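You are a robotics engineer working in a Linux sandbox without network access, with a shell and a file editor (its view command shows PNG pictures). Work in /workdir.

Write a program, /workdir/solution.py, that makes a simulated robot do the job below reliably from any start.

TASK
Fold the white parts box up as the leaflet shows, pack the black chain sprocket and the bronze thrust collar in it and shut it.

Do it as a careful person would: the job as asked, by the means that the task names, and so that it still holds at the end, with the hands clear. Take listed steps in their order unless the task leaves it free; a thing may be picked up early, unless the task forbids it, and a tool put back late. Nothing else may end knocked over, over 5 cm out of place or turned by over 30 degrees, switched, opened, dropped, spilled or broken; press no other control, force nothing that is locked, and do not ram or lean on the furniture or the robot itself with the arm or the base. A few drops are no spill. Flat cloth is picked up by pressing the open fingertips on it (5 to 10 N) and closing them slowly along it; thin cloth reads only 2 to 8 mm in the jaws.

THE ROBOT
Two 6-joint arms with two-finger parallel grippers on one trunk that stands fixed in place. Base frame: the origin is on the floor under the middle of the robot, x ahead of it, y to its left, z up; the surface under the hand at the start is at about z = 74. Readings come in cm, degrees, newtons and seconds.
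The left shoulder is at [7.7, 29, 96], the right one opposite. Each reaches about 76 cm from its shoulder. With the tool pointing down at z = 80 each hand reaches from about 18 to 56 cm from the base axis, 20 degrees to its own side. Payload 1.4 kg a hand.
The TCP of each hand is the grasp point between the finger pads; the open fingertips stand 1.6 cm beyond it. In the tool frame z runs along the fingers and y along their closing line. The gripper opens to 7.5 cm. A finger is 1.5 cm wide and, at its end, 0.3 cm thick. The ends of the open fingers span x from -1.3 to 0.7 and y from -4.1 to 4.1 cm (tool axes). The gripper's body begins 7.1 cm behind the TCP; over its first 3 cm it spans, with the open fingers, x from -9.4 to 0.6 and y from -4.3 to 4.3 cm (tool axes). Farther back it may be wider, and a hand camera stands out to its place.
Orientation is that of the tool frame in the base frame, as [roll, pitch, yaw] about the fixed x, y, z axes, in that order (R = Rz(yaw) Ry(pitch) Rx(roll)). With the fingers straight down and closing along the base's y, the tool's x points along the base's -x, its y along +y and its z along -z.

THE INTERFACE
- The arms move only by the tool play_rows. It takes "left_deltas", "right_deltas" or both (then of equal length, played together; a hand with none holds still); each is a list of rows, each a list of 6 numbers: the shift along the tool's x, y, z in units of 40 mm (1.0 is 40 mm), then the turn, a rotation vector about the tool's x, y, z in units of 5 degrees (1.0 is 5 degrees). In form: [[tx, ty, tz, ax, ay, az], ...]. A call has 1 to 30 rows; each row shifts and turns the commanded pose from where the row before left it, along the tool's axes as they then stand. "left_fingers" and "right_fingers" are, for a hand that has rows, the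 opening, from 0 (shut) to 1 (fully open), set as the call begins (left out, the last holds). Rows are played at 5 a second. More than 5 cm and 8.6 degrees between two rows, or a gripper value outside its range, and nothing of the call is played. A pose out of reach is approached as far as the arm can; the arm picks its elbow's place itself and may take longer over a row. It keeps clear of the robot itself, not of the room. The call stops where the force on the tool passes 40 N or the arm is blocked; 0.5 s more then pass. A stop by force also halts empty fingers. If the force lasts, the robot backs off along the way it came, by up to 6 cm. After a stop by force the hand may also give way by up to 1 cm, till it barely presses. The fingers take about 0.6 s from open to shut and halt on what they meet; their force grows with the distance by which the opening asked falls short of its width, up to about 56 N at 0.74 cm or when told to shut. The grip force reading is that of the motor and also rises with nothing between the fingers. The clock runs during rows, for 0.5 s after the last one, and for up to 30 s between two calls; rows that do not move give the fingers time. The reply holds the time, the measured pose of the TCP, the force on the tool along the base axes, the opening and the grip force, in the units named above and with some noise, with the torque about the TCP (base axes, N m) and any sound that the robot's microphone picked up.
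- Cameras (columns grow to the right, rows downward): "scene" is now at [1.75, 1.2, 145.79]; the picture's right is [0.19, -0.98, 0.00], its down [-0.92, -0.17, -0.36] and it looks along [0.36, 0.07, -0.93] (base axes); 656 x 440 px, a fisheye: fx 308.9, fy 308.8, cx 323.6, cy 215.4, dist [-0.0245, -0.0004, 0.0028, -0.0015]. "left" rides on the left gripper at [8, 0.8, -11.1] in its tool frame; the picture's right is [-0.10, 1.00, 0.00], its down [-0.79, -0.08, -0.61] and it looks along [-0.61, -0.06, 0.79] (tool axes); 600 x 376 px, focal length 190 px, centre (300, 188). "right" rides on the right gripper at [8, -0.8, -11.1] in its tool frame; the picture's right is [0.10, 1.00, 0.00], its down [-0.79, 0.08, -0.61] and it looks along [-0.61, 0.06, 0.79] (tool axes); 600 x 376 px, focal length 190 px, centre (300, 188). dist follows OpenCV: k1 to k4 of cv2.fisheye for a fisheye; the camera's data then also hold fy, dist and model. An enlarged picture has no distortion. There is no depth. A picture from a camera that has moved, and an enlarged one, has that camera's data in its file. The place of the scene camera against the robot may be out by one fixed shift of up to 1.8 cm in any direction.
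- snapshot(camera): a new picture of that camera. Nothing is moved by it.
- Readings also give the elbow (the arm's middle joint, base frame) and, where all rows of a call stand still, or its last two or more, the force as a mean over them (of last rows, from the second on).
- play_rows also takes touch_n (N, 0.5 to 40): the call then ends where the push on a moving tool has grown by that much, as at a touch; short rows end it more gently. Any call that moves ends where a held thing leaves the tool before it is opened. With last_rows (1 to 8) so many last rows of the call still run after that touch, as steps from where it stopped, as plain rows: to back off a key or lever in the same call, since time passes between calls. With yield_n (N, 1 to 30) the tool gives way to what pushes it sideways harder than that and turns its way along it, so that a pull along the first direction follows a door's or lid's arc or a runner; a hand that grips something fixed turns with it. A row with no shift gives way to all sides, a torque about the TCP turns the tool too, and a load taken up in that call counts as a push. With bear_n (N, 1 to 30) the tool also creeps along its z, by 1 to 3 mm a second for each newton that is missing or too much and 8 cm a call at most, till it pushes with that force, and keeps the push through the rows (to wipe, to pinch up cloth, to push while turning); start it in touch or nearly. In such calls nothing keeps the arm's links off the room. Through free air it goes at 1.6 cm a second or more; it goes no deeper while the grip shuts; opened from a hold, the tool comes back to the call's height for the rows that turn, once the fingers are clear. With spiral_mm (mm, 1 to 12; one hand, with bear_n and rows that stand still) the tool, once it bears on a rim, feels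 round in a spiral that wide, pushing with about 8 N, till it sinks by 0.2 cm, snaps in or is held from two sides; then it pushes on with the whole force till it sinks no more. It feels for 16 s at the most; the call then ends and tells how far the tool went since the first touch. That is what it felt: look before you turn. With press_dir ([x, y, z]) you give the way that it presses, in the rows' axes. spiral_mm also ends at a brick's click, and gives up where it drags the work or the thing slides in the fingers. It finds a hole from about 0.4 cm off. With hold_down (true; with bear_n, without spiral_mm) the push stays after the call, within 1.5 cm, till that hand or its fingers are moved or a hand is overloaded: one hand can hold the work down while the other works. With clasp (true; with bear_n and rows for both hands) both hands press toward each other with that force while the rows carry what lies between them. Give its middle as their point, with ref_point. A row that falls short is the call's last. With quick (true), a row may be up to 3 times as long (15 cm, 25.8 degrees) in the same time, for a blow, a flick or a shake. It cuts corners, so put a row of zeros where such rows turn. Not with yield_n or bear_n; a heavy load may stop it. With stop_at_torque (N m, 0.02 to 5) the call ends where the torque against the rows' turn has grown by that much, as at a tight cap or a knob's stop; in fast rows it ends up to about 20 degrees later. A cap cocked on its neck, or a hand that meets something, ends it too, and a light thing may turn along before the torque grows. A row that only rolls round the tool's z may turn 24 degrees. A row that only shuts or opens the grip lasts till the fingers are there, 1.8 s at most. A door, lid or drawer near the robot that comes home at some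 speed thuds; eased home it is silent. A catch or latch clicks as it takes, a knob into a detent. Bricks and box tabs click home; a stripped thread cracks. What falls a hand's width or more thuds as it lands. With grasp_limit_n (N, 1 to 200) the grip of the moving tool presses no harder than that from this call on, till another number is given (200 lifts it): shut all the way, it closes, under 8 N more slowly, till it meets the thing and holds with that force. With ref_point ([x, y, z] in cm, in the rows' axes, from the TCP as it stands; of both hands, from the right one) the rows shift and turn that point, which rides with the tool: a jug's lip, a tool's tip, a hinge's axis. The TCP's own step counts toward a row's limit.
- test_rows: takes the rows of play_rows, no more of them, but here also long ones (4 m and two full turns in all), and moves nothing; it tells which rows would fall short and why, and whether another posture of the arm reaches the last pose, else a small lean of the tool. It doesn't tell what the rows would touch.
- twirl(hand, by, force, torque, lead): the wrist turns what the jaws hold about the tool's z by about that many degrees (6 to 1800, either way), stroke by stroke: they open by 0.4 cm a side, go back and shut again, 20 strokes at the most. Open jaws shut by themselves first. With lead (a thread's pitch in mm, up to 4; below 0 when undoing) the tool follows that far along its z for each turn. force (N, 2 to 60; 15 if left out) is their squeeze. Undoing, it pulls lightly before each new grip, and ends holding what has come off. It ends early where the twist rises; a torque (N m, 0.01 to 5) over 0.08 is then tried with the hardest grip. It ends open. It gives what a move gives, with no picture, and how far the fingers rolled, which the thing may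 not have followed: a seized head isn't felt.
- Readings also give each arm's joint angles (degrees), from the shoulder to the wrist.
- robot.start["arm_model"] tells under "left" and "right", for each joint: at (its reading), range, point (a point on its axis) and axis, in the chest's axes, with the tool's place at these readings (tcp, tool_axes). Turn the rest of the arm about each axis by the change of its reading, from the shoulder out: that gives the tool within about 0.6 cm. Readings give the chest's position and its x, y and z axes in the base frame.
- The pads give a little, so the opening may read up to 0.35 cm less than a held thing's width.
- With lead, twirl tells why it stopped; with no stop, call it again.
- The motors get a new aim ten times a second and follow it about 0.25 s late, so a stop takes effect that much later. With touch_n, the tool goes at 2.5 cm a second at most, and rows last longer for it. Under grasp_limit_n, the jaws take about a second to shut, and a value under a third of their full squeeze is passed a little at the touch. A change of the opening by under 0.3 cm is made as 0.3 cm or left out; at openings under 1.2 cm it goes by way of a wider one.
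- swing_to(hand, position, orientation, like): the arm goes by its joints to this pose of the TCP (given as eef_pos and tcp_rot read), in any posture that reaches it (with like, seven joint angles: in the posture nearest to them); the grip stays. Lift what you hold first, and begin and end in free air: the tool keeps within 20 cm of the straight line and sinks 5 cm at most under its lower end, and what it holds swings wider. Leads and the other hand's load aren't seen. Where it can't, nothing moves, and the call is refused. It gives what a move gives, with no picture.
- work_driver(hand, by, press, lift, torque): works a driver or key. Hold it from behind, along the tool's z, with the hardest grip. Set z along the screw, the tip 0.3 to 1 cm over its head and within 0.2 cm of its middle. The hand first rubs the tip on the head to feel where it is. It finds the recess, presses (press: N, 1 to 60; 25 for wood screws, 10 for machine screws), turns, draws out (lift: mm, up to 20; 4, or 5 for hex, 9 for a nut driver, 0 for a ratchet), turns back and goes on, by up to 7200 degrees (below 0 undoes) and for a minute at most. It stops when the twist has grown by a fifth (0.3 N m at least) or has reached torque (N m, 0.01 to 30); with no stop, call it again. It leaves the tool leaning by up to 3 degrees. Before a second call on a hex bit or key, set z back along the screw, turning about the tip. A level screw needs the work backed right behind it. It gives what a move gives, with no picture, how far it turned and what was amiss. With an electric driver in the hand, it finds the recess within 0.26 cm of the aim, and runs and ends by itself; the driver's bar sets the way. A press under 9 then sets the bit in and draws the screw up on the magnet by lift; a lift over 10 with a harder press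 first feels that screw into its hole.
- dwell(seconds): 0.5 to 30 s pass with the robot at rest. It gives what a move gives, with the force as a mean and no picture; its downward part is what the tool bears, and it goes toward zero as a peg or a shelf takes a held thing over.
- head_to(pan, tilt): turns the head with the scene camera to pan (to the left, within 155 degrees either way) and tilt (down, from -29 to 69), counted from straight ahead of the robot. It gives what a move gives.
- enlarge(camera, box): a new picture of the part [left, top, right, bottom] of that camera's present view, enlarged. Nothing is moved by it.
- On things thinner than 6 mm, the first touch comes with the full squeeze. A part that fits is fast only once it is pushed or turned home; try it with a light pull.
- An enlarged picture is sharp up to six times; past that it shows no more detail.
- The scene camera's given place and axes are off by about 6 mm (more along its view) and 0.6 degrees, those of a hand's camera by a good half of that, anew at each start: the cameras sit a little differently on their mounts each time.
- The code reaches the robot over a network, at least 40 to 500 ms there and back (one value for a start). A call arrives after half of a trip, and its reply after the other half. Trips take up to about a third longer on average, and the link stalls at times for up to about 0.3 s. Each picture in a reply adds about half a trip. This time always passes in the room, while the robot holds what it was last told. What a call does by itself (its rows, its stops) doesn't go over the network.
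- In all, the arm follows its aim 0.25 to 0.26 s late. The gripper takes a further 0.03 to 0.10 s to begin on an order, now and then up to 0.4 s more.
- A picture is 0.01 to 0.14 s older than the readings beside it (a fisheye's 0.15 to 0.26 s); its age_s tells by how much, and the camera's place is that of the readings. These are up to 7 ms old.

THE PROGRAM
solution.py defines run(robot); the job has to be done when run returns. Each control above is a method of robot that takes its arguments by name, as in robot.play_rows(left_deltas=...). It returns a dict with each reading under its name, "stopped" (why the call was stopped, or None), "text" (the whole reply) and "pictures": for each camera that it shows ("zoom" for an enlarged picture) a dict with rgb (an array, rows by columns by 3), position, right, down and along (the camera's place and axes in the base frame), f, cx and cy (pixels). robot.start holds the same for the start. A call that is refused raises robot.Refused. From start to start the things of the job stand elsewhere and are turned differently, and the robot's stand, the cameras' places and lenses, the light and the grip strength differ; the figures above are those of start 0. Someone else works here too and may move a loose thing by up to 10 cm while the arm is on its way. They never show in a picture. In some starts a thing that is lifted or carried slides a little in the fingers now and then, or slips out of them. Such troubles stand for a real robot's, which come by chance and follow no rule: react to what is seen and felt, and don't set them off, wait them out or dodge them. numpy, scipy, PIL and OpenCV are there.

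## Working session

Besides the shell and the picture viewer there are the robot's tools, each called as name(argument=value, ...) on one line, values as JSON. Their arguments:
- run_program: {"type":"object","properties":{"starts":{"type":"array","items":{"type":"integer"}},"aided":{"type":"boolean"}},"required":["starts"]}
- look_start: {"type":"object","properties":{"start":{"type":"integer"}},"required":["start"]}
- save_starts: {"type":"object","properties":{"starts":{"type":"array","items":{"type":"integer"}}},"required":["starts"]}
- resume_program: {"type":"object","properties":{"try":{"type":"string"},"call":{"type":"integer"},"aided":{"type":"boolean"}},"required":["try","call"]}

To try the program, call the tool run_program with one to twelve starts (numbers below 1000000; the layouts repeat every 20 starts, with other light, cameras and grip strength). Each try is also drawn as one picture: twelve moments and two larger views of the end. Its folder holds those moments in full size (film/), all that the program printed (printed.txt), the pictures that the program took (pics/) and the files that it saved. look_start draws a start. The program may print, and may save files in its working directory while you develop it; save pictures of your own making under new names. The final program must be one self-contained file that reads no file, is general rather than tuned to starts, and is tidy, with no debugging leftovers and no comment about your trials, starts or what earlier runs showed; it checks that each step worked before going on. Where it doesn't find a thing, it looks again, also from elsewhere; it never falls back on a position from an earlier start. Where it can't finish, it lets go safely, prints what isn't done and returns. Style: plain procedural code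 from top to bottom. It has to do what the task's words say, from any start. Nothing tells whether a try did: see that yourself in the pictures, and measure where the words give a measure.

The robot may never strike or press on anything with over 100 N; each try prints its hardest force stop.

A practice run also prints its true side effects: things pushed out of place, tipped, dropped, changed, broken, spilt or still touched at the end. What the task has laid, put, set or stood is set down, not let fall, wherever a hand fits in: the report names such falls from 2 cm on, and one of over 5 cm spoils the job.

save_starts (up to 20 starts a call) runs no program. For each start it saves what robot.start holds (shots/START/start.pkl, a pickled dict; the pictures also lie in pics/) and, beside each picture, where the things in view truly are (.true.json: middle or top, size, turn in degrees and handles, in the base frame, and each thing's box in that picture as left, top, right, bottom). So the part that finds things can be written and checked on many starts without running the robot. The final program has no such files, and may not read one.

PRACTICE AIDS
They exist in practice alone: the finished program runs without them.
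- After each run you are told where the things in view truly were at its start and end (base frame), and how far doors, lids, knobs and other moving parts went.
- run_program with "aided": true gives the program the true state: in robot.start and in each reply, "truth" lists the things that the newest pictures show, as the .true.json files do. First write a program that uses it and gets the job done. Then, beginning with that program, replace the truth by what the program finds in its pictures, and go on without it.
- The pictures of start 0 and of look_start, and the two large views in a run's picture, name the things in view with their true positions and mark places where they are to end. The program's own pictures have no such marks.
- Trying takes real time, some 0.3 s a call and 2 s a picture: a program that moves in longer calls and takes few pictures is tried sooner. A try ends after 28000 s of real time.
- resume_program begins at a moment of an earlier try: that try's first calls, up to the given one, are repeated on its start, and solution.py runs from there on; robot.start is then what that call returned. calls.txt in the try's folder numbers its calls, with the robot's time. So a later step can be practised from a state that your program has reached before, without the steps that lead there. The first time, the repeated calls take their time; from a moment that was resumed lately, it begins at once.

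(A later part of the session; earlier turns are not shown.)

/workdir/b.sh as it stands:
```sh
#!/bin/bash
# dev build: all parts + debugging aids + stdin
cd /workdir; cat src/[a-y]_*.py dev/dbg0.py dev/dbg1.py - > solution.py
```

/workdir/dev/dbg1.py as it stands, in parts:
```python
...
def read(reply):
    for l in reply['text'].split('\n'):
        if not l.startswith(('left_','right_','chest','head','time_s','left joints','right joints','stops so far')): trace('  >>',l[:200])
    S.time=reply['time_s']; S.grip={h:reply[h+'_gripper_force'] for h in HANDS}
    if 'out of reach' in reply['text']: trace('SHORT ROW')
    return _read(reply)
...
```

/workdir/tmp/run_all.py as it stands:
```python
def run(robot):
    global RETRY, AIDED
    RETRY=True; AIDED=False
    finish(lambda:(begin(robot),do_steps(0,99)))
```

```bash
cd /workdir && ./b.sh < tmp/run_all.py && python3 -c "import ast;ast.parse(open('solution.py').read())" && cp -r src src_082 && cat dev/dbg0.py dev/dbg1.py | head -150
```

```text
import pickle, time, json
np.set_printoptions(precision=2, suppress=True, linewidth=200)
def overlay(view,x,good=None,k=2):
    e=edges_in_view(view,x); im=cv2.resize(view.rgb[:,:,::-1],None,fx=k,fy=k,interpolation=cv2.INTER_CUBIC)
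    for i in np.where(e.seen)[0]:
        cv2.circle(im,tuple(((e.pixels[i]+0.5)*k*4-2).round().astype(int).tolist()),5,(0,200,0) if good is None or good[i] else (0,0,255),-1,shift=2)
    return im
import sys, base64, zlib
LOG=[]; CALLS=[0]
class Counting:
    def __init__(s,r): s.r=r; s.Refused=r.Refused; s.start=r.start
    def __getattr__(s,n):
        def f(**k):
            CALLS[0]+=1; r=getattr(s.r,n)(**k)
            if 'truth' in r: S.truth={t['name']:t for t in r['truth']}
            return r
        return f
_read=read
def read(reply):
    for l in reply['text'].split('\n'):
        if not l.startswith(('left_','right_','chest','head','time_s','left joints','right joints','stops so far')): trace('  >>',l[:200])
    S.time=reply['time_s']; S.grip={h:reply[h+'_gripper_force'] for h in HANDS}
    if 'out of reach' in reply['text']: trace('SHORT ROW')
    return _read(reply)
TN={'front':'front wall','top':'wall top','inner':'inner wall','back':'back wall','lid':'lid','flap':'lid flap'}
for s,a in ((-1,'left'),(1,'right')):
    TN['side',s]=a+' side'; TN['wing',s]=a+' lid wing'; TN['ear',s,-1]=a+' front ear'; TN['ear',s,1]=a+' back ear'
def short(n): return n if isinstance(n,str) else n[0][0]+''.join('-+'[k>0] for k in n[1:])
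def true_x():
    x=S.x.copy(); T=getattr(S,'truth',{}); b=T.get('white parts box')
    for n,t in TN.items():
        if 'white parts box '+t in T: x[SLOT[n]]=np.radians(T['white parts box '+t]['now'])
    if b: x[:3]=b['centre'][0],b['centre'][1],np.radians(b['yaw'])
    else:
        _,_,ax,pv=panel_frames(np.r_[0,0,0,x[3:]])
        for n in ('back','front','lid','inner','flap'):
            t=T.get('white parts box '+TN[n])
            if t:
                k=NAMES.index(n); x[2]=np.arctan2(t['axis'][1],t['axis'][0])-np.arctan2(ax[k][1],ax[k][0]); x[:2]=t['pivot'][:2]-(spin(2,x[2])@pv[k])[:2]; break
    if x[SLOT['front']]<0.8 and 'white parts box wall top' in T and 'white parts box inner wall' in T: x[SLOT['inner']]+=x[SLOT['top']]; x[SLOT['top']]=0
    x[2]=S.x[2]+(x[2]-S.x[2]+np.pi)%(2*np.pi)-np.pi
    return x
def state():
    T=getattr(S,'truth',{}); b=T.get('white parts box')
    return ' '.join(f"{short(n)}={T['white parts box '+t]['now']:.0f}" for n,t in TN.items() if 'white parts box '+t in T and abs(T['white parts box '+t]['now'])>1.5)+(f" B{b['centre']},{b['yaw']:.0f},{b['tilt']}" if b else '')
TRACE=open('trace.txt','w')
def trace(*a): print(*a,file=TRACE,flush=True)
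def say(tag,out=False):
    trace('==',f'{S.time:.0f} #{CALLS[0]}',tag,state())
    if out: print(f'{S.time:.0f} #{CALLS[0]}',tag,state())
def savelog(): pickle.dump((S.arms,LOG,S.table_edge),open('log.pkl','wb'))
def parts_state(arm):
    T=getattr(S,'truth',{}); return f"tip {pose_at(arm,arm.q)[0].round(1)} est {np.round(S.parts,1).tolist()} "+' '.join(f"{k[:3]}{T[k]['centre']}t{T[k].get('tilt')}" for k in ('black chain sprocket','bronze thrust collar') if k in T)
_play=play
def play(arm,aims,**k):
    try: r=None; _play(arm,aims,**k); r=True
    except Failed as e: r=False; err=e
    f=sys._getframe(1)
    while f.f_code.co_name in('move','glide','<listcomp>'): f=f.f_back
    at=k.get('at',TIP); aim=(pose_at(arm,arm.aim,at)[0]-[S.x[0],S.x[1],TABLE])@spin(2,S.x[2])
    trace(f'#{CALLS[0]} {f.f_code.co_name}:{f.f_lineno-f.f_code.co_firstlineno}',arm.hand[0],aim.round(1),'d',(where(arm,at)-aim).round(1),'F',(arm.felt@spin(2,S.x[2])).round(),f'op {arm.opening:.2f} g {S.grip[arm.hand]:.0f}','' if r else 'STOP',state() if f.f_code.co_name not in('take','convey','steer','set_down') else parts_state(arm))
    if not r: raise err
_see=see
def see(view,creases,roughly=False):
    x0,c0=S.x.copy(),S.cov.copy(); t=time.time(); ok=_see(view,creases,roughly); xt=true_x(); d=S.x-xt; LOG.append((view,x0.copy(),c0.copy(),creases,xt,roughly))
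    wrong={short(n):round(float(np.degrees(d[SLOT[n]])),1) for n in NAMES[1:] if abs(d[SLOT[n]])>0.035}
    msg=f"  look {len(LOG)-1} #{CALLS[0]} {view.name[0]} ok={ok} {S.good.sum() if ok else 0}/{S.share if ok else 0:.2f} dpose {d[:2].round(1)} {np.degrees(d[2]):.1f} {wrong} {time.time()-t:.1f}s "+state(); trace(msg)
    if AIDED and (not ok and S.cov[0,0]>2.2 or ok and  (norm(d[:2])>3 or abs(d[2])>0.08 or abs(np.delete(d,[SLOT['top'],SLOT['inner']])[3:15]).max()>0.15)):
        trace('VISION RESET'); S.x,S.cov=x0,c0; S.x[:17]=xt[:17]; S.x[:2]+=getattr(S,'off',0); S.x[PLAY]=0; forget(POSE,[.3,.3,.02]); forget(CREASES,.02); forget(PLAY,0.003)
        S.x,S.cov,_,S.good=fit(view,S.x,S.x,S.cov,(8,5,3,2)); S.share=0; return True
    if ok: S.off=d[:2]
    return ok
AIDED=True; RETRY=False; SCENE_TAGS=(); SCENES=[]
def keep_scene():
    v=overview(10,62); SCENES.append((v,S.x.copy(),S.cov.copy(),true_x(),list(S.parts),S.table_edge,S.table_end,S.leaflet)); pickle.dump((S.arms,SCENES),open('scenes.pkl','wb'))
_print=print
def print(*a,**k):
    _print(*a,**k)
    if 'file' not in k: _print('PRINT',f'#{CALLS[0]}',*a,file=TRACE,flush=True)
def wrap(name):
    f=globals()[name]
    def g(*a,**k):
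        r=f(*a,**k); say(name+' '+' '.join(short(x.name) + ' '+x.arm.hand[0] if hasattr(x,'name') and hasattr(x,'arm') else str(np.round(x,1)) for x in a if hasattr(x,'name') or isinstance(x,(int,float,np.ndarray)))); return r
    globals()[name]=g
for n in 'drag carry pick_up prise bend press_over fold_ear roll_front let_go pack lift_lid swing_lid tuck_flap press_home shut_lid'.split():
    if n in globals(): wrap(n)
def zoom(cen=(0,0,3),size=110):
    if not hasattr(S,'scene'): S.scene=make_view('scene',S.robot.snapshot(camera='scene')['pictures']['scene'])
    q=project(S.scene,S.scene.p,S.scene.R,to_room(cen,np.eye(3))[0])
    S.robot.enlarge(camera='scene',box=[int(q[0]-size/2),int(q[1]-size/2),int(q[0]+size/2),int(q[1]+size/2)])
def checkpoint(tag):
    keep={k:v for k,v in vars(S).items() if k not in('robot','scene','seen','way','heard','next_steps')}
    pickle.dump((keep,CALLS[0]),open(f'ck_{tag}.pkl','wb')); say('CHECKPOINT '+tag); savelog()
def restore(robot,blob):
    keep,CALLS[0]=pickle.loads(zlib.decompress(base64.b64decode(blob))); vars(S).update(keep); S.robot=Counting(robot); S.way=None; S.heard=''; S.next_steps=[]; read(robot.start)
    for a in S.arms.values(): a.loaded=False
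    S.parts=[getattr(p,'place',p) for p in S.parts if not getattr(p,'packed',False)]
def begin(robot):
    global T0; T0=time.time()
    try:
        get_ready(Counting(robot))
        for arm in S.arms.values(): attempt(calibrate,arm)
        P=[S.truth[k]['centre'][:2] for k in ('black chain sprocket','bronze thrust collar') if k in getattr(S,'truth',{})]
        trace('room',S.table_edge,S.table_end,S.leaflet.foot,S.leaflet.half_width,S.leaflet.axes[:,0],S.parts,P)
        for h in HANDS: trace("mount",S.x[MOUNT[h]][6:9],np.degrees(S.x[MOUNT[h]][9:]),np.degrees(S.x[MOUNT[h]][:6]))
        attempt(put_aside); trace('parts',S.parts); checkpoint('0')
    finally: savelog()
def resync(robot, blob, call):
    restore(robot, blob); CALLS[0] = call; S.next_steps=[]
    read(robot.start)
    for arm in S.arms.values():
        p, R = forward(arm, arm.q)[2:]
        swing(arm, inverse(arm, p + [0, 0, 1], R))
    S.robot.snapshot(camera='scene'); read(S.robot.dwell(seconds=0.5)); S.x[:17] = true_x()[:17]
def do_steps(first=0,last=99):
    steps=list_steps()
    try:
        for k,(_,do,ways,*goal) in enumerate(steps):
            if first<=k<last:
                S.next_steps=[step[2] for step in steps[k+1:] if step[2]]
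                if RETRY: attempt(do,ways,*goal)
                else: do(ways,*goal)
                S.next_steps=[]
                if k+1 in SCENE_TAGS: keep_scene()
                checkpoint(str(k+1))
    finally: savelog()

def finish(body):
    try: body()
    except Failed as e: print('FAILED',e)
    with suppress(Failed): let_go(); keep_scene()
    say('end',True); print('real',round(time.time()-T0))
T0=time.time()
```

```bash
cd /workdir && cat src/d_vision.py src/e_plan.py
```

```text
# ---------------------------------------------------------------- seeing the box

def make_view(name, picture):
    """A picture, its camera's data and the state of the arms as it was taken."""
    red, green, blue = np.moveaxis(picture["rgb"].astype(np.float32), 2, 0)
    return SimpleNamespace(
        name=name, rgb=picture["rgb"], dist=picture.get("dist"),
        white=cv2.GaussianBlur(np.maximum(np.minimum(green, blue) - 0.5 * red, 0), (0, 0), 0.6),
        f=np.array([picture["f"], picture.get("fy", picture["f"])]),
        centre=np.array([picture["cx"], picture["cy"]]) - 0.5,
        p=np.array(picture["position"], float),
        R=Rotation.from_matrix(np.array([picture[k] for k in ("right", "down", "along")]).T).as_matrix(),
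        arms={arm.hand: (arm.q, arm.sent - arm.q, arm.opening) for arm in S.arms.values()})


def link_angles(arm, q, pull, x):
    """Where the links truly are when the motors read q and are pulled that far further."""
    return q + x[MOUNT[arm.hand]][:6] + sag(arm, q) - BACKLASH * np.clip(pull, -0.03, 0.03)


def turning(axes, pivots):
    """Twists (turn, then shift of the origin) of rotations about these lines."""
    return np.c_[axes, np.cross(pivots, axes)]


def shifting(axes):
    return np.c_[0 * axes, axes]


def camera_pose(view, x):
    """The camera's true place and axes, and how each entry of the estimate would move it."""
    twists, mount = np.zeros((len(x), 6)), x[MOUNT[view.name]][-6:]
    if view.name == "scene":
        eye, axes, frame = view.p + mount[:3], matrix(mount[3:]) @ view.R, np.eye(3)
        twists[PLAY] = np.r_[shifting(frame) * 5, turning(frame, eye) * 0.05]
    else:
        arm, (q, pull, _) = S.arms[view.name], view.arms[view.name]
        _, _, p, R = forward(arm, q)
        points, joint_axes, tcp, frame = forward(arm, link_angles(arm, q, pull, x) + x[PLAY])
        eye = tcp + frame @ ((view.p - p) @ R + mount[:3])
        axes = frame @ matrix(mount[3:]) @ R.T @ view.R
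        twists[PLAY] = twists[MOUNT[view.name]][:6] = turning(joint_axes, points)
    twists[MOUNT[view.name]][-6:] = np.r_[shifting(frame.T), turning(frame.T, eye)]
    return eye, axes, twists


def project(view, eye, axes, points):
    x, y, z = np.moveaxis((points - eye) @ axes, -1, 0)
    if view.dist is None:
        scale = 1 / np.maximum(z, 0.1)
    else:
        r = np.maximum(np.hypot(x, y), 1e-9)
        t = np.arctan2(r, z)
        scale = t * np.polyval([*view.dist[::-1], 1], t * t) / r
    return np.stack([x * scale, y * scale], -1) * view.f + view.centre


def sample(image, pixels):
    return map_coordinates(image, [pixels[..., 1], pixels[..., 0]], order=1, mode="nearest")


def in_plain_view(view, x, eye, points, pixels):
    """Which points lie in the picture and are hidden by neither arm."""
    height, width = view.white.shape
    free = np.all((pixels > 4) & (pixels < [width - 5, height - 5]), -1) & ~behind_fingers(view, pixels)
    rays = (points - eye) / norm(points - eye)[..., None]
    for hand, (q, pull, opening) in view.arms.items():
        if hand != view.name:
            centres, radii = balls(S.arms[hand], link_angles(S.arms[hand], q, pull, x), opening)
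            along = np.clip(rays @ (centres - eye).T, 0, norm(points - eye)[..., None])
            free &= np.all(norm(centres - eye) ** 2 - along ** 2 > (radii + 0.8) ** 2, -1)
    return free


def behind_fingers(view, pixels):
    """Which pixels of a hand's camera its own gripper may fill."""
    rows, across = pixels[..., 1], abs(pixels[..., 0] - 300)
    if view.name == "scene":
        return np.zeros(rows.shape, bool)
    half_width = np.interp(rows, [150, 200, 240, 275, 376], [12, 38, 70, 125, 135])
    opening = view.arms[view.name][2]
    between = (rows < 238) & (across < 6.3 * opening - 8)
    return (rows > 150) & (across < half_width + 9 * opening) & ~between


def panels_on_rays(frames, eye, points, margin):
    """Whether another panel lies before, or behind, each rim point as seen from the eye."""
    before, behind = np.zeros((2, len(points)), bool)
    for k, (R, t) in enumerate(zip(*frames[:2])):
        start, rays = (eye - t) @ R, (points - eye) @ R
        reach = -start[2] / np.where(abs(rays[:, 2]) < 1e-6, 1e-6, rays[:, 2])
        outline = np.array(PANELS[NAMES[k]][3])
        sides = np.roll(outline, -1, axis=0) - outline
        outward = sides[:, ::-1] * [1, -1] / norm(sides)[:, None]
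        beyond = (start + rays * reach[:, None])[:, :2] @ outward.T - (outline * outward).sum(1)
        hit = (beyond.max(1) < margin) & (EDGE_PANEL != k) & (reach > 0)
        before |= hit & (reach < 1)
        behind |= hit & (reach >= 1)
    return before, behind


def edges_in_view(view, x, doubtful=()):
    """The rims that should show as steps from white to dark, but for those that doubtful creases move."""
    frames, (eye, axes, twists) = panel_frames(x), camera_pose(view, x)
    R = frames[0][EDGE_PANEL]
    points = np.einsum("nij,nj->ni", R, EDGE) + frames[1][EDGE_PANEL]
    outward, to_eye = np.einsum("nij,nj->ni", R, EDGE_OUT), (eye - points) / norm(eye - points)[:, None]
    face = R[:, :, 2] * np.sign(np.where(EDGE_FOLDED, (to_eye * R[:, :, 2]).sum(1), EDGE[:, 2]))[:, None]
    face_on, cut_on = (to_eye * face).sum(1), (to_eye * outward).sum(1)
    darkward = outward * face_on[:, None] - face * cut_on[:, None]
    rounded = points + 1.1 * HALF_CARD * darkward * (EDGE_FOLDED / norm(darkward))[:, None]
    pixels = project(view, eye, axes, points)
    slopes = np.stack([project(view, eye, axes, points + 0.01 * e) - pixels for e in np.eye(3)], -1) * 100
    along = np.einsum("nij,nj->ni", slopes, np.cross(face, outward))
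    across = along[:, ::-1] * [1, -1] / (norm(along)[:, None] + 1e-9)
    across *= np.sign(np.einsum("ni,nij,nj->n", across, slopes, darkward))[:, None]
    gradient = np.einsum("ni,nij->nj", across, slopes)
    cut_width = -2 * HALF_CARD * (gradient * face).sum(1)
    beside = 2.5 * gradient / (norm(gradient)[:, None] ** 2 + 1e-9)
    hidden = panels_on_rays(frames, eye, rounded, 0.15)[0]
    covered, backed = panels_on_rays(frames, eye, rounded + beside, 0.15)
    white = (face_on > 0.15) | panels_on_rays(frames, eye, points - beside, -0.15)[1]
    on_table = eye[0] + to_eye[:, 0] * (eye[2] - TABLE) / -np.maximum(to_eye[:, 2], 0.01) > S.table_edge + 2
    clear = ~hidden & ~covered & ~MOVES[:, [NAMES.index(name) for name in doubtful]].any(1)[EDGE_PANEL]
    lit = ~EDGE_FOLDED | (face[:, 2] > 0.5) | (points[:, 2] > TABLE + 5.4)
    outline = clear & (face_on > 0.15) & ~backed & on_table & lit
    seen = (outline | clear & white & (cut_width > 1.5) & ~EDGE_FOLDED) & ((points - eye) @ axes[:, 2] > 2)
    seen &= in_plain_view(view, x, eye, points, pixels)
    box = np.zeros_like(twists)
    box[:2], box[2:17] = shifting(np.eye(3)[:2]), turning(*frames[2:])
    wrench = np.c_[np.cross(points, gradient), gradient]
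    jacobian = wrench @ (box - twists).T
    jacobian[:, CREASES] *= MOVES[EDGE_PANEL, 1:]
    glare = to_eye[:, 2] < 0.55  # the table behind these may shine as brightly as the card
    return SimpleNamespace(seen=seen, glare=glare, outline=outline, points=points, outward=outward,
                           pixels=pixels, across=across, jacobian=jacobian)


def find_steps(view, pixels, across, reach):
    """The offset and height of the best step from white to dark within reach of each pixel."""
    half = max(2, int(reach / 2))
    offsets = np.arange(-2 * reach - half, 2 * reach + half + 1) * 0.5
    line, along = pixels[:, None] + across[:, None] * offsets[:, None], across[:, None, ::-1] * [1, -1]
    profiles = np.mean([sample(view.white, line + k * along) for k in (-2, 0, 2)], 0)
    kernel = np.r_[np.ones(half), 0, -np.ones(half)] / half
    steps = np.lib.stride_tricks.sliding_window_view(profiles, len(kernel), axis=1) @ kernel
    offsets = offsets[half:-half]
    best = np.clip((steps * (1 - 0.3 * (offsets / reach) ** 2)).argmax(1), 1, len(offsets) - 2)
    low, peak, high = (steps[np.arange(len(best)), best + k] for k in (-1, 0, 1))
    return offsets[best] + np.clip(0.25 * (low - high) / np.minimum(low - 2 * peak + high, -1e-6), -0.5, 0.5), peak


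def fit(view, x, prior, covariance, reaches, doubtful=()):
    """Moves the estimate x until the edges lie on the picture's. Also tells which of them do."""
    trust = np.linalg.inv(covariance)
    for reach in reaches:
        edges = edges_in_view(view, x, doubtful)
        offset, height = find_steps(view, edges.pixels, edges.across, reach)
        found = edges.seen & (height > max(8, 0.3 * np.percentile(np.r_[0, height[edges.seen]], 80)))
        J, change = edges.jacobian, np.zeros(len(x))
        for scale in np.maximum(0.5, reach * 0.5 * 0.7 ** np.arange(5)):
            weight = 0.15 * found / (1 + ((offset - J @ change) / scale) ** 2) ** 2 / scale ** 2
            information = (J.T * weight) @ J + trust
            change = np.linalg.solve(information, (J.T * weight) @ offset + trust @ (prior - x))
        x = x + change
    return x, np.linalg.inv(information), found | edges.seen & ~edges.glare, found & (abs(offset - J @ change) < 1)


def start_estimate(x, y, yaw):
    hand = np.r_[np.radians([2, 2, 2, 2.5, 2.5, 2.5]), 0.35, 0.3, 0.4, np.radians([0.4] * 3)]
    S.x = np.r_[x, y, yaw, np.zeros(50)]
    S.cov = np.diag(np.r_[2, 2, 0.05, [0.002] * 14, hand, hand, [1.2] * 3, [0.012] * 3, [1] * 6] ** 2)


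def loosen(slots, spread):
    """Makes the estimate that much less sure of these entries."""
    S.cov[slots, slots] += np.diag(np.broadcast_to(np.square(spread), np.shape(S.x[slots])))


def fingertip_pixel(view, expected):
    """The apex of the dark finger that points up the picture near this pixel, or None."""
    corner = np.round(expected).astype(int) - 16
    patch = view.rgb[corner[1]:corner[1] + 36, corner[0]:corner[0] + 33, 0].astype(np.float32)
    patch = cv2.GaussianBlur(cv2.resize(patch, None, fx=4, fy=4, interpolation=cv2.INTER_CUBIC), (0, 0), 2)
    finger, ground = np.percentile(patch[-8:], 10), np.median(patch)
    labels = cv2.connectedComponents((patch < (finger + ground) / 2).astype(np.uint8))[1]
    rows, columns = np.nonzero(labels == labels[-1, patch[-1].argmin()])
    if ground < 1.6 * finger or rows.min() < 4 or np.sum(rows == rows.min() + 12) > 28:
        return None
    return corner + (np.array([columns[rows < rows.min() + 5].mean(), rows.min() - 0.5]) - 1.5) / 4


def fit_fingertips(view):
    """Places a hand's camera against its own fingertips."""
    arm, slots = S.arms[view.name], np.r_[MOUNT[view.name]][6:]
    _, _, p, R = forward(arm, link_angles(arm, *view.arms[arm.hand][:2], S.x) + S.x[PLAY])
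    for side in (-1, 1):
        tip = p + R @ (APEX * [1, side, 1] + [0, side * arm.opening / 2, 0])
        expected, *moved = [project(view, *camera_pose(view, x)[:2], tip)
                            for x in [S.x, *(S.x + 1e-4 * np.eye(len(S.x))[slots])]]
        found = fingertip_pixel(view, expected)
        if found is not None:
            J = np.zeros((2, len(S.x)))
            J[:, slots] = (moved - expected).T / 1e-4
            gain = S.cov @ J.T @ np.linalg.inv(J @ S.cov @ J.T + 0.4 ** 2 * np.eye(2))
            S.x, S.cov = S.x + gain @ (found - expected), S.cov - gain @ J @ S.cov


APEX = np.array([0.6, 0.15, 1.6])


def search_pose(view, x, shift, turn, step, doubtful=()):
    """Tries the box in all places this near to x; gives the one where its outline shows best."""
    edges, (eye, axes, _) = edges_in_view(view, x, doubtful), camera_pose(view, x)
    chosen = np.nonzero(edges.outline & ((EDGE_PANEL > 0) | (step < 0.6)))[0][::2]
    rim = edges.points[chosen] - [*x[:2], 0]
    outward = edges.outward[chosen] * np.where(EDGE_PANEL[chosen] > 0, 0.8 * step, 0.24)[:, None]
    rows, columns = np.indices(view.white.shape)
    light = np.pad(np.log(view.white + 5), 1, constant_values=np.nan)
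    light[1:-1, 1:-1][behind_fingers(view, np.stack([columns, rows], -1))] = np.nan
    steps = np.arange(-(shift // step), shift // step + 1) * step
    places = np.stack(np.meshgrid(steps, steps, [0]), -1).reshape(-1, 1, 3)
    best, pose = -np.inf, x[POSE]
    for yaw in np.arange(-(turn // (3 * step)), turn // (3 * step) + 1) * 3 * step:
        sides = []
        for side in (-1.3, 1):
            points = (rim + side * outward) @ spin(2, np.radians(yaw)).T + places + [*x[:2], 0]
            pixels = np.clip(project(view, eye, axes, points) + 1.5, 0, np.array(light.shape[::-1]) - 1).astype(int)
            sides.append(light[pixels[..., 1], pixels[..., 0]])
        score = np.nansum(np.clip(sides[0] - sides[1], -0.2, 0.4) - 0.1, 1) - 0.05 * norm(places[:, 0])
        if score.max() - 0.01 * abs(yaw) > best:
            best, pose = score.max() - 0.01 * abs(yaw), x[POSE] + places[score.argmax(), 0] + [0, 0, np.radians(yaw)]
    return np.r_[pose, x[3:]]


def search_angles(view, x, ranges):
    """Tries these creases at all angles in their ranges; gives the estimate where the edges show best."""
    grid = list(product(*[np.linspace(low, high, int((high - low) / 3) + 1) for low, high in ranges.values()]))
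    trials, heights = np.tile(x, (len(grid), 1)), []
    trials[:, [SLOT[name] for name in ranges]] = np.radians(grid)
    for trial in trials:
        edges = edges_in_view(view, trial)
        offset, height = find_steps(view, edges.pixels[edges.seen], edges.across[edges.seen], 3)
        heights.append(height * np.exp(-(offset / 2.5) ** 2))
    full = 0.7 * np.percentile(np.concatenate(heights + [[15]]), 90)
    scores = [np.sum(np.clip(height / full, 0, 1) - 0.4) for height in heights]
    return trials[np.argmax(scores - 1.5 * abs(trials - x).sum(1))]


def forget(slots, spread):
    S.cov[slots] = S.cov[:, slots] = 0
    loosen(slots, spread)


def match(view, creases, cov, roughly):
    """A new estimate that suits the picture, with the share of the edges that it finds."""
    x, prior, cov = S.x.copy(), S.x.copy(), cov.copy()
    if roughly:
        x = fit(view, search_pose(view, x, 6, 9, 0.75), prior, cov, (16, 12))[0]
    elif cov[0, 0] > 0.5:
        x = search_pose(view, x, min(5, 2 * cov[0, 0] ** 0.5), 100 * cov[2, 2] ** 0.5, 0.5, creases)
    x = fit(view, x, prior, cov, (9, 5, 3), creases)[0]
    for wall in dict.fromkeys(lineage(name)[-2] for name in creases):
        x = search_angles(view, x, {name: creases[name] for name in creases if wall in lineage(name)})
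    for slot in map(SLOT.get, creases):
        prior[slot] = x[slot]
        cov[slot] = cov[:, slot] = 0
        cov[slot, slot] = 0.01
    x, cov, seen, good = fit(view, x, prior, cov, (4, 3, 2))
    return SimpleNamespace(x=x, cov=cov, good=good, share=good.sum() / max(seen.sum(), 50))


def see(view, creases, roughly=False):
    """Updates the estimate from a picture; creases gives ranges for those whose angles are in doubt."""
    S.x[PLAY] = 0
    forget(PLAY, np.radians([0.1, 0.1, 0.1, 0.25, 0.25, 0.25]))
    loosen(CREASES, 0.02 * (S.x[CREASES] > 0.1))
    best = match(view, creases, S.cov, roughly)
    if best.share < 0.8:
        loosen(POSE, [1.5, 1.5, 0.07])
        best = max(best, match(view, creases, S.cov, roughly), key=lambda found: found.share)
    shut = best.x[SLOT["back"]] + best.x[SLOT["lid"]] > np.radians(175)
    if best.share < (0.3 if shut else 0.55 if angle("front") > 45 else 0.68):  # a folded box shows fewer clean edges
        return False
    S.x, S.cov, S.good, S.share = best.x, best.cov, best.good, best.share
    return True


# ---------------------------------------------------------------- placing the box within the arms' reach

def room_gap(points):
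    """Distance from the robot's own base plate, from the leaflet and from the higher bench at the table's end."""
    x, y, z = np.moveaxis(points, -1, 0)
    plate = np.stack([x - 17.8, z - 86.5], -1)
    plate = norm(np.maximum(plate, 0)) + np.minimum(plate.max(-1), 0)
    along, behind, up = np.moveaxis((points - S.leaflet.foot) @ S.leaflet.axes, -1, 0)
    leaflet = np.max([-behind, abs(along) - S.leaflet.half_width, up - 32], 0) - 0.7
    return np.min([plate, leaflet, np.max([S.table_edge + 26 - x, y - S.table_end - 3, z - 100], 0)], 0)


def parts_gap(points):
    """Distance from the parts that lie on the table."""
    gaps = [norm(points - [*place, TABLE]) - 2.8 for place in S.parts]
    return np.min(gaps + [np.full(points.shape[:-1], 99)], 0)


def blank_rims(boxes):
    """Points along the blank's edges with the box in each of these places."""
    turns, shifts = panel_frames(np.r_[0, 0, 0, S.x[3:]])[:2]
    rim = (np.einsum("nij,nj->ni", turns[EDGE_PANEL], EDGE) + shifts[EDGE_PANEL])[::8]
    return (spin(2, boxes[:, None, 2]) @ rim[..., None])[..., 0] + np.c_[boxes[:, :2], 0 * boxes[:, 0]][:, None]


def margins(way, boxes):
    """How easily (1 is enough) the arms take a way's poses with the box in each of these places."""
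    turn, shift = spin(2, boxes[:, None, 2]), np.c_[boxes[:, :2], np.full(len(boxes), TABLE)][:, None]
    aims = []
    for arm, poses, _ in way.poses:
        points, R = map(np.array, zip(*poses))
        aims.append(aims_for(arm, (turn @ points[..., None])[..., 0] + shift, turn @ R))
    margin = np.min([slack(arm, q).min(1) / 4 for (arm, _, _), q in zip(way.poses, aims)], 0)
    for group in np.array_split(np.nonzero(margin > 0)[0], len(boxes) // 100 + 1):
        if not len(group):
            continue
        bodies = [balls(arm, q[group], opening) for (arm, _, opening), q in zip(way.poses, aims)]
        gaps = [(np.minimum(room_gap(centres), parts_gap(centres)) - radii).min((1, 2)) for centres, radii in bodies]
        if len(bodies) == 2:
            (a, radii), (b, _) = bodies
            gaps.append((norm(a[:, :, :, None] - b[:, :, None]) - radii[:, None] - radii).min((1, 2, 3)) - 4.5)
        margin[group] = np.minimum(margin[group], np.min(gaps, 0))
    return margin


def blank_margins(boxes):
    """How well (1 is enough) the blank lies on the table and clear of other things in these places."""
    points = blank_rims(boxes)
    height = points[..., 2] - TABLE
    under_plate = np.where(height < 4, 5, 1) * (points[..., 0] < 25)
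    gaps = np.minimum(room_gap(points + under_plate[..., None] * [1, 0, 0]), parts_gap(points) - 1.2 - 0.9 * height)
    spine = spin(2, boxes[:, None, 2])[..., :2, :2] @ np.array(mirrored([(6, -14), (6, 24)]))[..., None]
    on_table = spine[..., 0] + boxes[:, None, :2] - [S.table_edge, S.table_end]
    return np.minimum(gaps.min(1), on_table.min((1, 2)))


SLIP = 0.2  # how much farther pressing fingertips go than the blank under them


def walls_up():
    return [s for s in (-1, 1) if angle(("side", s)) > 60]


def ways_to_shift():
    """Holds for moving the box: on a side wall or, while there is none, on its floor."""
    holds = [(np.array([s * 8, 0, 3.2]), pointing(heading)) for s in walls_up() for heading in (90, 270)]
    holds = holds or [(np.array([0, 0, 0.3]), pointing(heading)) for heading in (0, 90, 180, 270)]
    return [SimpleNamespace(arm=arm, hold=(point, R), ready=(np.r_[point[:2], 9], R),
                            poses=[(arm, [(point, R), (np.r_[point[:2], 9], R)], 6)])
            for arm in S.arms.values() for point, R in holds]


def drag(way, goal):
    """Slides the flat blank there under the open fingertips."""
    shift, press = np.r_[goal[:2] - S.x[:2], 0], 9
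    touch_down(way.arm, way.hold, press)
    way.arm.force = 0.6 * press * shift / max(norm(shift), 3) - [0, 0, press]
    S.x[POSE] += (1 + SLIP) * shift
    move(way.arm, [way.hold])
    move(way.arm, [way.hold], force=[0, 0, -press], rows=2)
    move(way.arm, [(way.hold[0] + [0, 0, 0.3], way.hold[1])], force=[0, 0, 0], rows=2)
    S.x[POSE] -= SLIP * shift
    forget(POSE, [2.2, 2.2, 0.1])


def carry(way, goal):
    """Slides and turns the box there by a side wall."""
    move(way.arm, [way.hold], opening=5)
    move(way.arm, [way.hold], opening=0, rows=4, grasp_limit_n=45)
    if way.arm.opening > 1:
        raise Failed("the side wall isn't in the fingers")
    S.x[POSE] = goal
    move(way.arm, [way.hold], turn_speed=20)
    move(way.arm, [way.hold], opening=4, rows=2)
    forget(POSE, [1.2, 1.2, 0.07])


def station(ways):
    """The best of these ways to do a step, after moving the box to where there is a good one."""
    for least in (1, 0.7, 0.5, 0.4, 0.3, 0.2):
        here = S.x[None, POSE]
        ease = [margins(way, here)[0] for way in ways]
        if min(max(ease), blank_margins(here)[0] + 1.5) > least or angle("back") > 40:
            return ways[np.argmax(ease)]
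        yaws = S.x[2] + np.radians(np.arange(-48, 49, 8) if walls_up() else 0)
        boxes = np.stack(np.meshgrid(np.arange(26, 47, 1.5), np.arange(-12, 36, 3.0), yaws), -1).reshape(-1, 3)
        boxes = boxes[(blank_margins(boxes) > 0.7) & (blank_margins((boxes + here) / 2) > min(0, *blank_margins(here)))]
        holds = ways_to_shift()
        ends = boxes + (0 if walls_up() else SLIP) * (boxes - here)
        reach = np.array([np.minimum(margins(hold, ends), margins(hold, here)) for hold in holds])
        suited = reach.max(0) > 0.7
        if not suited.any():
            break
        score = 100 * suited - 0.025 * norm(boxes[:, :2] - here[:, :2]) - abs(boxes[:, 2] - here[:, 2])
        for step, weight in zip([ways] + S.next_steps, (1, 0.5, 0.5, 0.5, 0.5)):
            ease = np.max([margins(way, boxes[suited]) for way in step], 0)
            score[suited] += weight * np.clip(ease, -10 * (step is ways), 2.5)
            suited[suited] = ease > 1.5
        hold = holds[reach[:, score.argmax()].argmax()]
        travel(hold.arm, *hold.ready, OPEN)
        look(hold.arm)
        (carry if walls_up() else drag)(hold, boxes[score.argmax()])
        move(hold.arm, [hold.ready])
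        look(hold.arm)
    raise Failed("the box can't be brought within reach")


def arrive(ways):
    """The way to do a step, with its hand over its place and the box seen from there."""
    for least in (0.45, 0.25, 0):
        last = S.way if S.doubt and any(way is S.way for way in ways) else None
        S.way = way = last or station(ways)
        travel(way.arm, *way.ready, OPEN)
        look(way.arm)
        if margins(way, S.x[None, POSE])[0] > least or angle("back") > 40:
            return way
    raise Failed("the box doesn't stay within reach")
```

```bash
cd /workdir && cat src/f_look.py src/g_fold.py
```

```text
# ---------------------------------------------------------------- looking about

HEAD_POSES = ((10, 62), (-10, 55), (30, 68))  # pan and tilt


def picture(camera):
    return make_view(camera, S.robot.snapshot(camera=camera)["pictures"][camera])


def overview(pan, tilt):
    """A picture of the table from the head, with both arms out of the way."""
    for arm in S.arms.values():
        park(arm)
    read(S.robot.head_to(pan=pan, tilt=tilt))
    return picture("scene")


def from_above(view, xs, ys, height=0):
    """The picture's colours on a level grid over the table, the grid, and where it is in view."""
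    points = np.stack(np.meshgrid(xs, ys, TABLE + height, indexing="ij"), -1)[:, :, 0]
    eye, axes, _ = camera_pose(view, S.x)
    pixels = project(view, eye, axes, points)
    colours = cv2.remap(view.rgb, pixels.astype(np.float32), None, cv2.INTER_LINEAR) + 5.0
    return colours, points[..., :2], in_plain_view(view, S.x, eye, points, pixels)


def largest(mask):
    mask = cv2.morphologyEx(mask.astype(np.uint8), cv2.MORPH_OPEN, np.ones((3, 3)))
    _, labels, stats, _ = cv2.connectedComponentsWithStats(mask, connectivity=4)
    if len(stats) < 2:
        raise Failed("the table and the leaflet aren't seen")
    return labels == 1 + stats[1:, cv2.CC_STAT_AREA].argmax()


def survey(view):
    """Finds the table's near and right edges and the leaflet's foot, by their tints beside the blank's."""
    colours, grid, _ = from_above(view, np.arange(8, 85, 0.5), np.arange(-55, 65, 0.5))
    warmth = colours[..., 0] / colours[..., 2]
    warmth /= np.median(warmth[norm(grid - S.x[:2]) < 7])
    wood = largest(warmth > 1.3)
    S.table_edge = np.percentile(grid[wood.argmax(0), 0, 0][wood.sum(0) > 40], 30)
    S.table_end = np.median(grid[0, wood.argmax(1), 1][wood.sum(1) > 40])
    hull = cv2.convexHull(grid[largest((warmth < 0.87) & (grid[..., 0] > S.table_edge + 10))].astype(np.float32))
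    corners = cv2.approxPolyDP(hull, 1.2, True)[:, 0]
    sides = np.roll(corners, -1, axis=0) - corners
    k = np.argmin(sides[:, 1] + corners[:, 0] + sides[:, 0] / 2)
    S.leaflet = SimpleNamespace(foot=np.r_[corners[k] + sides[k] / 2, TABLE], half_width=norm(sides[k]) / 2 + 2,
                                axes=spin(2, np.arctan2(sides[k, 1], sides[k, 0])) @ spin(0, np.radians(-20)))


def find_discs(view, xs, ys, least=0.29):
    """The places of round, dark or yellow things of the parts' size on the table, the plainest first."""
    colours, grid, free = from_above(view, xs, ys, 0.5)
    light = np.log(np.dstack([colours, (colours[..., 2] / colours[..., 0]) ** 1.6]))
    across, along = np.meshgrid(*[np.arange(-4.5, 4.6, xs[1] - xs[0])] * 2)
    radius, sector = np.hypot(across, along), np.arctan2(across, along) // (np.pi / 4) % 8

    def mean(image, zone):
        return cv2.filter2D(image, -1, zone / zone.sum(), borderType=cv2.BORDER_REPLICATE)

    inside = [mean(light, (abs(radius - 1.9) < 0.6) & (sector == k)) for k in range(8)]
    around = [mean(light, (abs(radius - 3.4) < 0.6) & (sector == k)) for k in range(8)]
    contrast = np.sort(np.minimum(np.subtract(around, inside), 1), 0)
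    score = (contrast[:2].mean(0) + contrast.mean(0)).max(-1) / 2 * (mean(free * 1.0, radius < 3.2) > 0.9)
    places = []
    while score.max() > least and len(places) < 3:
        best = grid.reshape(-1, 2)[score.argmax()]
        weight = np.maximum(score - 0.8 * score.max(), 0) * (norm(grid - best) < 2)
        places.append((grid * weight[..., None]).sum((0, 1)) / weight.sum())
        score[norm(grid - best) < 5] = 0
    return places


def find_box(shift, turn):
    """Finds the box from the head, up to so many cm and degrees from where it is thought to be."""
    for pan, tilt in HEAD_POSES:
        view, before = overview(pan, tilt), S.x.copy()
        S.x = search_pose(view, S.x, shift, turn, 1.4, S.doubt)
        forget(POSE, [2, 2, 0.08])
        if see(view, S.doubt):
            S.doubt, S.way = {name: (angle(name) - 15, angle(name) + 15) for name in S.doubt}, None
            return view
        S.x = before
    raise Failed("the box isn't found")


def find_parts(count):
    """Finds up to so many parts on the table from the head, and lists the darker one first."""
    S.parts = []
    for pan, tilt in HEAD_POSES * (count > 0):
        view = overview(pan, tilt)
        places = find_discs(view, np.arange(S.table_edge, 75, 0.4), np.arange(S.table_end, 55, 0.4))
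        places = [place for place in places if room_gap(np.r_[place, TABLE]) > 1 and norm(place - S.x[:2]) > 9][:count]
        places.sort(key=lambda place: from_above(view, *(place[:, None] + np.arange(-2, 2.1)))[0][..., 0].mean())
        S.parts = max(S.parts, places, key=len)
        if len(places) == count:
            return


def look(arm):
    """Finds the box and the angles of the creases in doubt with this hand's camera, if need be from higher up."""
    aim, seen = arm.aim, see(picture(arm.hand), S.doubt)
    if not seen:
        rise(arm, pose_at(arm, aim)[0][2] - TABLE + 6)
        seen = see(picture(arm.hand), S.doubt)
        glide(arm, aim)
    if not seen:
        raise Failed("the box isn't seen")
    S.doubt = {}


def calibrate(arm):
    """Learns how a hand and its camera are off their readings, by looking at the blank in several ways."""
    side, found = -arm.sign, 0
    middle = np.array([31, side * np.clip(side * S.x[1], -2, 28), TABLE + 10])
    for shift, turn, lean, towards in (([0, 3, 3], 0, 0, 0), ([3, 6, 0], -70, 15, 180), ([-1, 0, 0], 15, 20, 90),
                                       ([-2, 5, -2], -80, 15, 0)):
        glide(arm, aims_for(arm, middle + np.multiply(shift, [1, side, 1]),
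                            pointing(180 + side * turn, lean, side * towards)), opening=OPEN)
        view = picture(arm.hand)
        fit_fingertips(view)
        found += see(view, {}, roughly=found < 2)
    park(arm)
    if found < 2:
        raise Failed(f"the {arm.hand} hand's camera doesn't make out the blank")


def get_ready(robot):
    """Parks the arms and finds the things on the table."""
    S.robot, S.arms = robot, {hand: make_arm(robot.start, hand) for hand in HANDS}
    S.safe_height, S.next_steps, S.parts, S.doubt, S.way, S.heard = 8, [], [], {}, None, ""
    S.table_edge, S.table_end, S.leaflet = 10, -100, SimpleNamespace(foot=0, axes=np.eye(3), half_width=0)
    read(robot.start)
    start_estimate(38, 15, 0)
    for arm in S.arms.values():
        swing(arm, parked(arm, 0))
    survey(find_box(22, 180))
    find_parts(2)
    if len(S.parts) < 2:
        raise Failed("a part isn't found")


# ---------------------------------------------------------------- folding flaps that lie on the table

KEPT = 0.59  # the share of a bend that a crease keeps when it has been held for some seconds
HOLD_ROWS = 22
MOST_LEAN = 42
PINCH_LEAN = -12


def arc(start, end, step=5.5):
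    return np.linspace(start, end, int(abs(end - start) / step) + 2)


def expect(name, degrees):
    """Notes about where a crease should now rest, and that the box may have shifted."""
    S.x[SLOT[name]] = np.radians(degrees)
    loosen(POSE, [0.75, 0.75, 0.03])


def leaning(work, lean):
    """The tool with its fingers closing across the crease and its top leaning inwards."""
    return pointing(work.heading, lean, np.degrees(np.arctan2(-work.out[1], -work.out[0])))


def slope(work, degrees):
    return work.out * np.cos(np.radians(degrees)) + [0, 0, np.sin(np.radians(degrees))]


def pinned(work, inside, lean, opening, up=0):
    """The pose with the inner fingertip on the card, that far inside the crease."""
    point = work.origin - inside * work.out + [0, 0, 2 * HALF_CARD + up]
    return point + slope(work, lean) * opening / 2, leaning(work, lean)


def on_flap(work, radius, degrees):
    """The pose with the fingers along the flap."""
    return work.origin + [0, 0, HALF_CARD] + radius * slope(work, degrees), leaning(work, degrees - 90)


def ways_to_fold(name, low_only=False):
    """Each hand and heading that might work across this flap's crease."""
    _, at, out, outline = PANELS[name]
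    ways, out = [], np.array([*out, 0.0])
    for arm in S.arms.values():
        for heading in (90, 270) if out[0] else (0, 180):
            along = [0, 22 * (name[0] == "wing"), 0] + 3.2 * (name == "flap") * pointing(heading)[:, 0]
            work = SimpleNamespace(arm=arm, name=name, heading=heading, out=out, origin=along + [*at, 0],
                                   length=((np.array(outline) - at) @ out[:2]).max())
            poses = [pinned(work, 1, -7, OPEN), pinned(work, 2, -3, OPEN, 10), pinned(work, 1, MOST_LEAN, 6.5)]
            if not low_only:
                poses += [on_flap(work, r, 90 + PINCH_LEAN) for r in (2, 8)] + [pinned(work, 4.4, 32, 1.5)]
                poses += [on_flap(work, 2.5, 90 + MOST_LEAN), round_edge(work, 22)[0]]
            work.poses, work.ready = [(arm, poses, 6)], poses[1]
            ways.append(work)
    return ways


def pin(work, inside, lean, force):
    """Sets the open fingers across the flap and presses the inner one on the card."""
    move(work.arm, [pinned(work, inside, lean, OPEN, up) for up in (6, 1)], opening=OPEN)
    move(work.arm, [pinned(work, inside, lean, OPEN, -0.3)], speed=2, force=[0, 0, -4], rows=4)
    move(work.arm, [pinned(work, inside, lean, OPEN)], force=[0, 0, -force], rows=6)


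def unpin(work, inside, lean):
    move(work.arm, [pinned(work, inside, max(lean - 6, -2), OPEN)], opening=OPEN, force=[0, 0, -4], rows=3)
    move(work.arm, [pinned(work, inside, 15, OPEN, 4)], force=[0, 0, 0])
    expect(work.name, 25)


def pick_up(work, tilt):
    """Spans a flat flap with the fingertips, one in its crease and one at its edge, and tips it up."""
    arm, span, away = work.arm, work.length - 0.6, work.origin - to_box(work.arm.base, DOWN)[0]
    far = work.out @ away / norm(away)  # under load the tool tips towards the robot
    lean = np.interp(angle(work.name), [0, 15], [tilt - 4.6 + 0.7 * far, -1])
    with suppress(Failed):
        pin(work, OPEN - 0.55 - work.length, lean, 23 + 3 * far)
        move(arm, [pinned(work, 0.55 + 0.15 * far, lean, span + 0.52)], rows=5, opening=span)
        for goal, turn_speed in ((4, 7), (MOST_LEAN, 20)):
            if arm.opening > span + 0.07:
                poses, lean = [pinned(work, 0.5, x, span + 0.42 - x / 60) for x in arc(lean, goal)[1:]], goal
                move(arm, poses, turn_speed=turn_speed, force=[0, 0, goal / 10 - 21 - 3 * far])
        if lean == MOST_LEAN:
            move(arm, poses[-1:], force=[0, 0, -13], rows=HOLD_ROWS)
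    unpin(work, 0.8, lean)


def prise(work, most):
    """Pins the blank with one fingertip and levers a low flap up with the other, at most to this angle."""
    arm, reach = work.arm, work.length * np.cos(np.radians(angle(work.name)))
    inside = OPEN - 0.55 - reach
    pin(work, inside, -1, 22)
    narrowest = np.cos(np.radians([MOST_LEAN, most - MOST_LEAN])) @ [inside, work.length]
    move(arm, [pinned(work, inside, -1, OPEN - 0.55)], rows=4, opening=narrowest, grasp_limit_n=10)
    gap = max(arm.opening, work.length + 0.5)
    poses = [pinned(work, gap - reach, x, gap - x / 60) for x in arc(4, MOST_LEAN)]
    move(arm, poses[:1], turn_speed=7, force=[0, 0, np.clip(arm.felt[2] - 22, -3, 5) - 22])
    move(arm, poses, force=[0, 0, arm.force[2] + 4])
    move(arm, poses[-1:], force=[0, 0, -14], rows=HOLD_ROWS)
    unpin(work, gap - reach, MOST_LEAN)


def round_edge(work, degrees):
    """The pose with the fingers round the edge of a flap at this angle, their opening and their depth."""
    R, edge = leaning(work, PINCH_LEAN), on_flap(work, work.length, degrees)[0]
    depth = np.clip(edge[2] - 1, 1, 2.3)
    gap = depth * np.tan(np.radians(90 + PINCH_LEAN - degrees)) + 0.4
    return (edge + depth * R[:, 2] - slope(work, PINCH_LEAN) * gap / 2, R), gap + 2, depth


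def bend(work, top):
    """Pinches a raised flap by its edge and bends it that far. Tells whether the fingers got hold of it."""
    (tips, R), opening, depth = round_edge(work, angle(work.name))
    arm, radius = work.arm, work.length - depth
    move(arm, [(tips - (depth + 2) * R[:, 2], R), (tips, R)], opening=opening)
    move(arm, [(tips, R)], opening=0, rows=4, grasp_limit_n=20)
    if arm.opening > 1:
        move(arm, [(tips, R)], opening=opening, rows=2)
        move(arm, [(tips - (depth + 2) * R[:, 2], R)])
        return False
    move(arm, [on_flap(work, radius, x) for x in arc(90 + PINCH_LEAN, top)], force=[0, 0, -4], opening=0, grasp_limit_n=45)
    move(arm, [on_flap(work, radius, top)], rows=HOLD_ROWS)
    move(arm, [on_flap(work, radius, x) for x in arc(top, 90 + PINCH_LEAN)], force=[0, 0, 0])
    move(arm, [on_flap(work, radius, 90 + PINCH_LEAN)], opening=4, rows=2)
    move(arm, [on_flap(work, work.length + 1, 90 + PINCH_LEAN)])
    expect(work.name, KEPT * top)
    return True


def press_over(work, top):
    """Pins the blank with one fingertip, closes the other over a standing flap and holds it bent."""
    arm = work.arm
    inside = min(OPEN - 0.8 - work.length * np.cos(np.radians(angle(work.name))), 4.5)
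    pin(work, inside, 0, 16)
    for degrees, lean, rows in ((90, 15, 3), (122, 32, 3), (top, 32, 30), (122, 32, 3), (70, 10, 3)):
        a, b = np.radians([degrees, lean])
        gap = inside * np.cos(b) + work.length * np.cos(a - b)
        if degrees > 90 + lean:
            gap = (inside * np.sin(a) + HALF_CARD * (1 + np.cos(a))) / np.sin(a - b)
        move(arm, [pinned(work, inside, lean, gap)], opening=gap - 0.2, rows=rows, grasp_limit_n=30)
    move(arm, [pinned(work, inside, 10, gap, 0.5), pinned(work, inside, 0, gap, 6)], force=[0, 0, 0])
    expect(work.name, KEPT * top)


def fold_flap(ways, least, most=172):
    """Raises a flap off the table and overbends it, at most so far, until it stays at no less than this angle."""
    name, top, too_low = ways[0].name, None, 38
    for tilt in (0, 1.5, -1.5, 3) * 4:
        work = arrive(ways)
        start = angle(name)
        if start > least:
            return
        S.doubt = {name: (0, 120)}
        if start < 13:
            pick_up(work, tilt)
        elif start < too_low:
            prise(work, most)
        elif start < 56:
            too_low = too_low if bend(work, min(most, 90 + MOST_LEAN)) else 56
        else:
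            top = min(top + (least + 5 - start) / KEPT if top else (least + 5) / KEPT, most)
            press_over(work, top)
    raise Failed(f"the {name} won't stay up")
```

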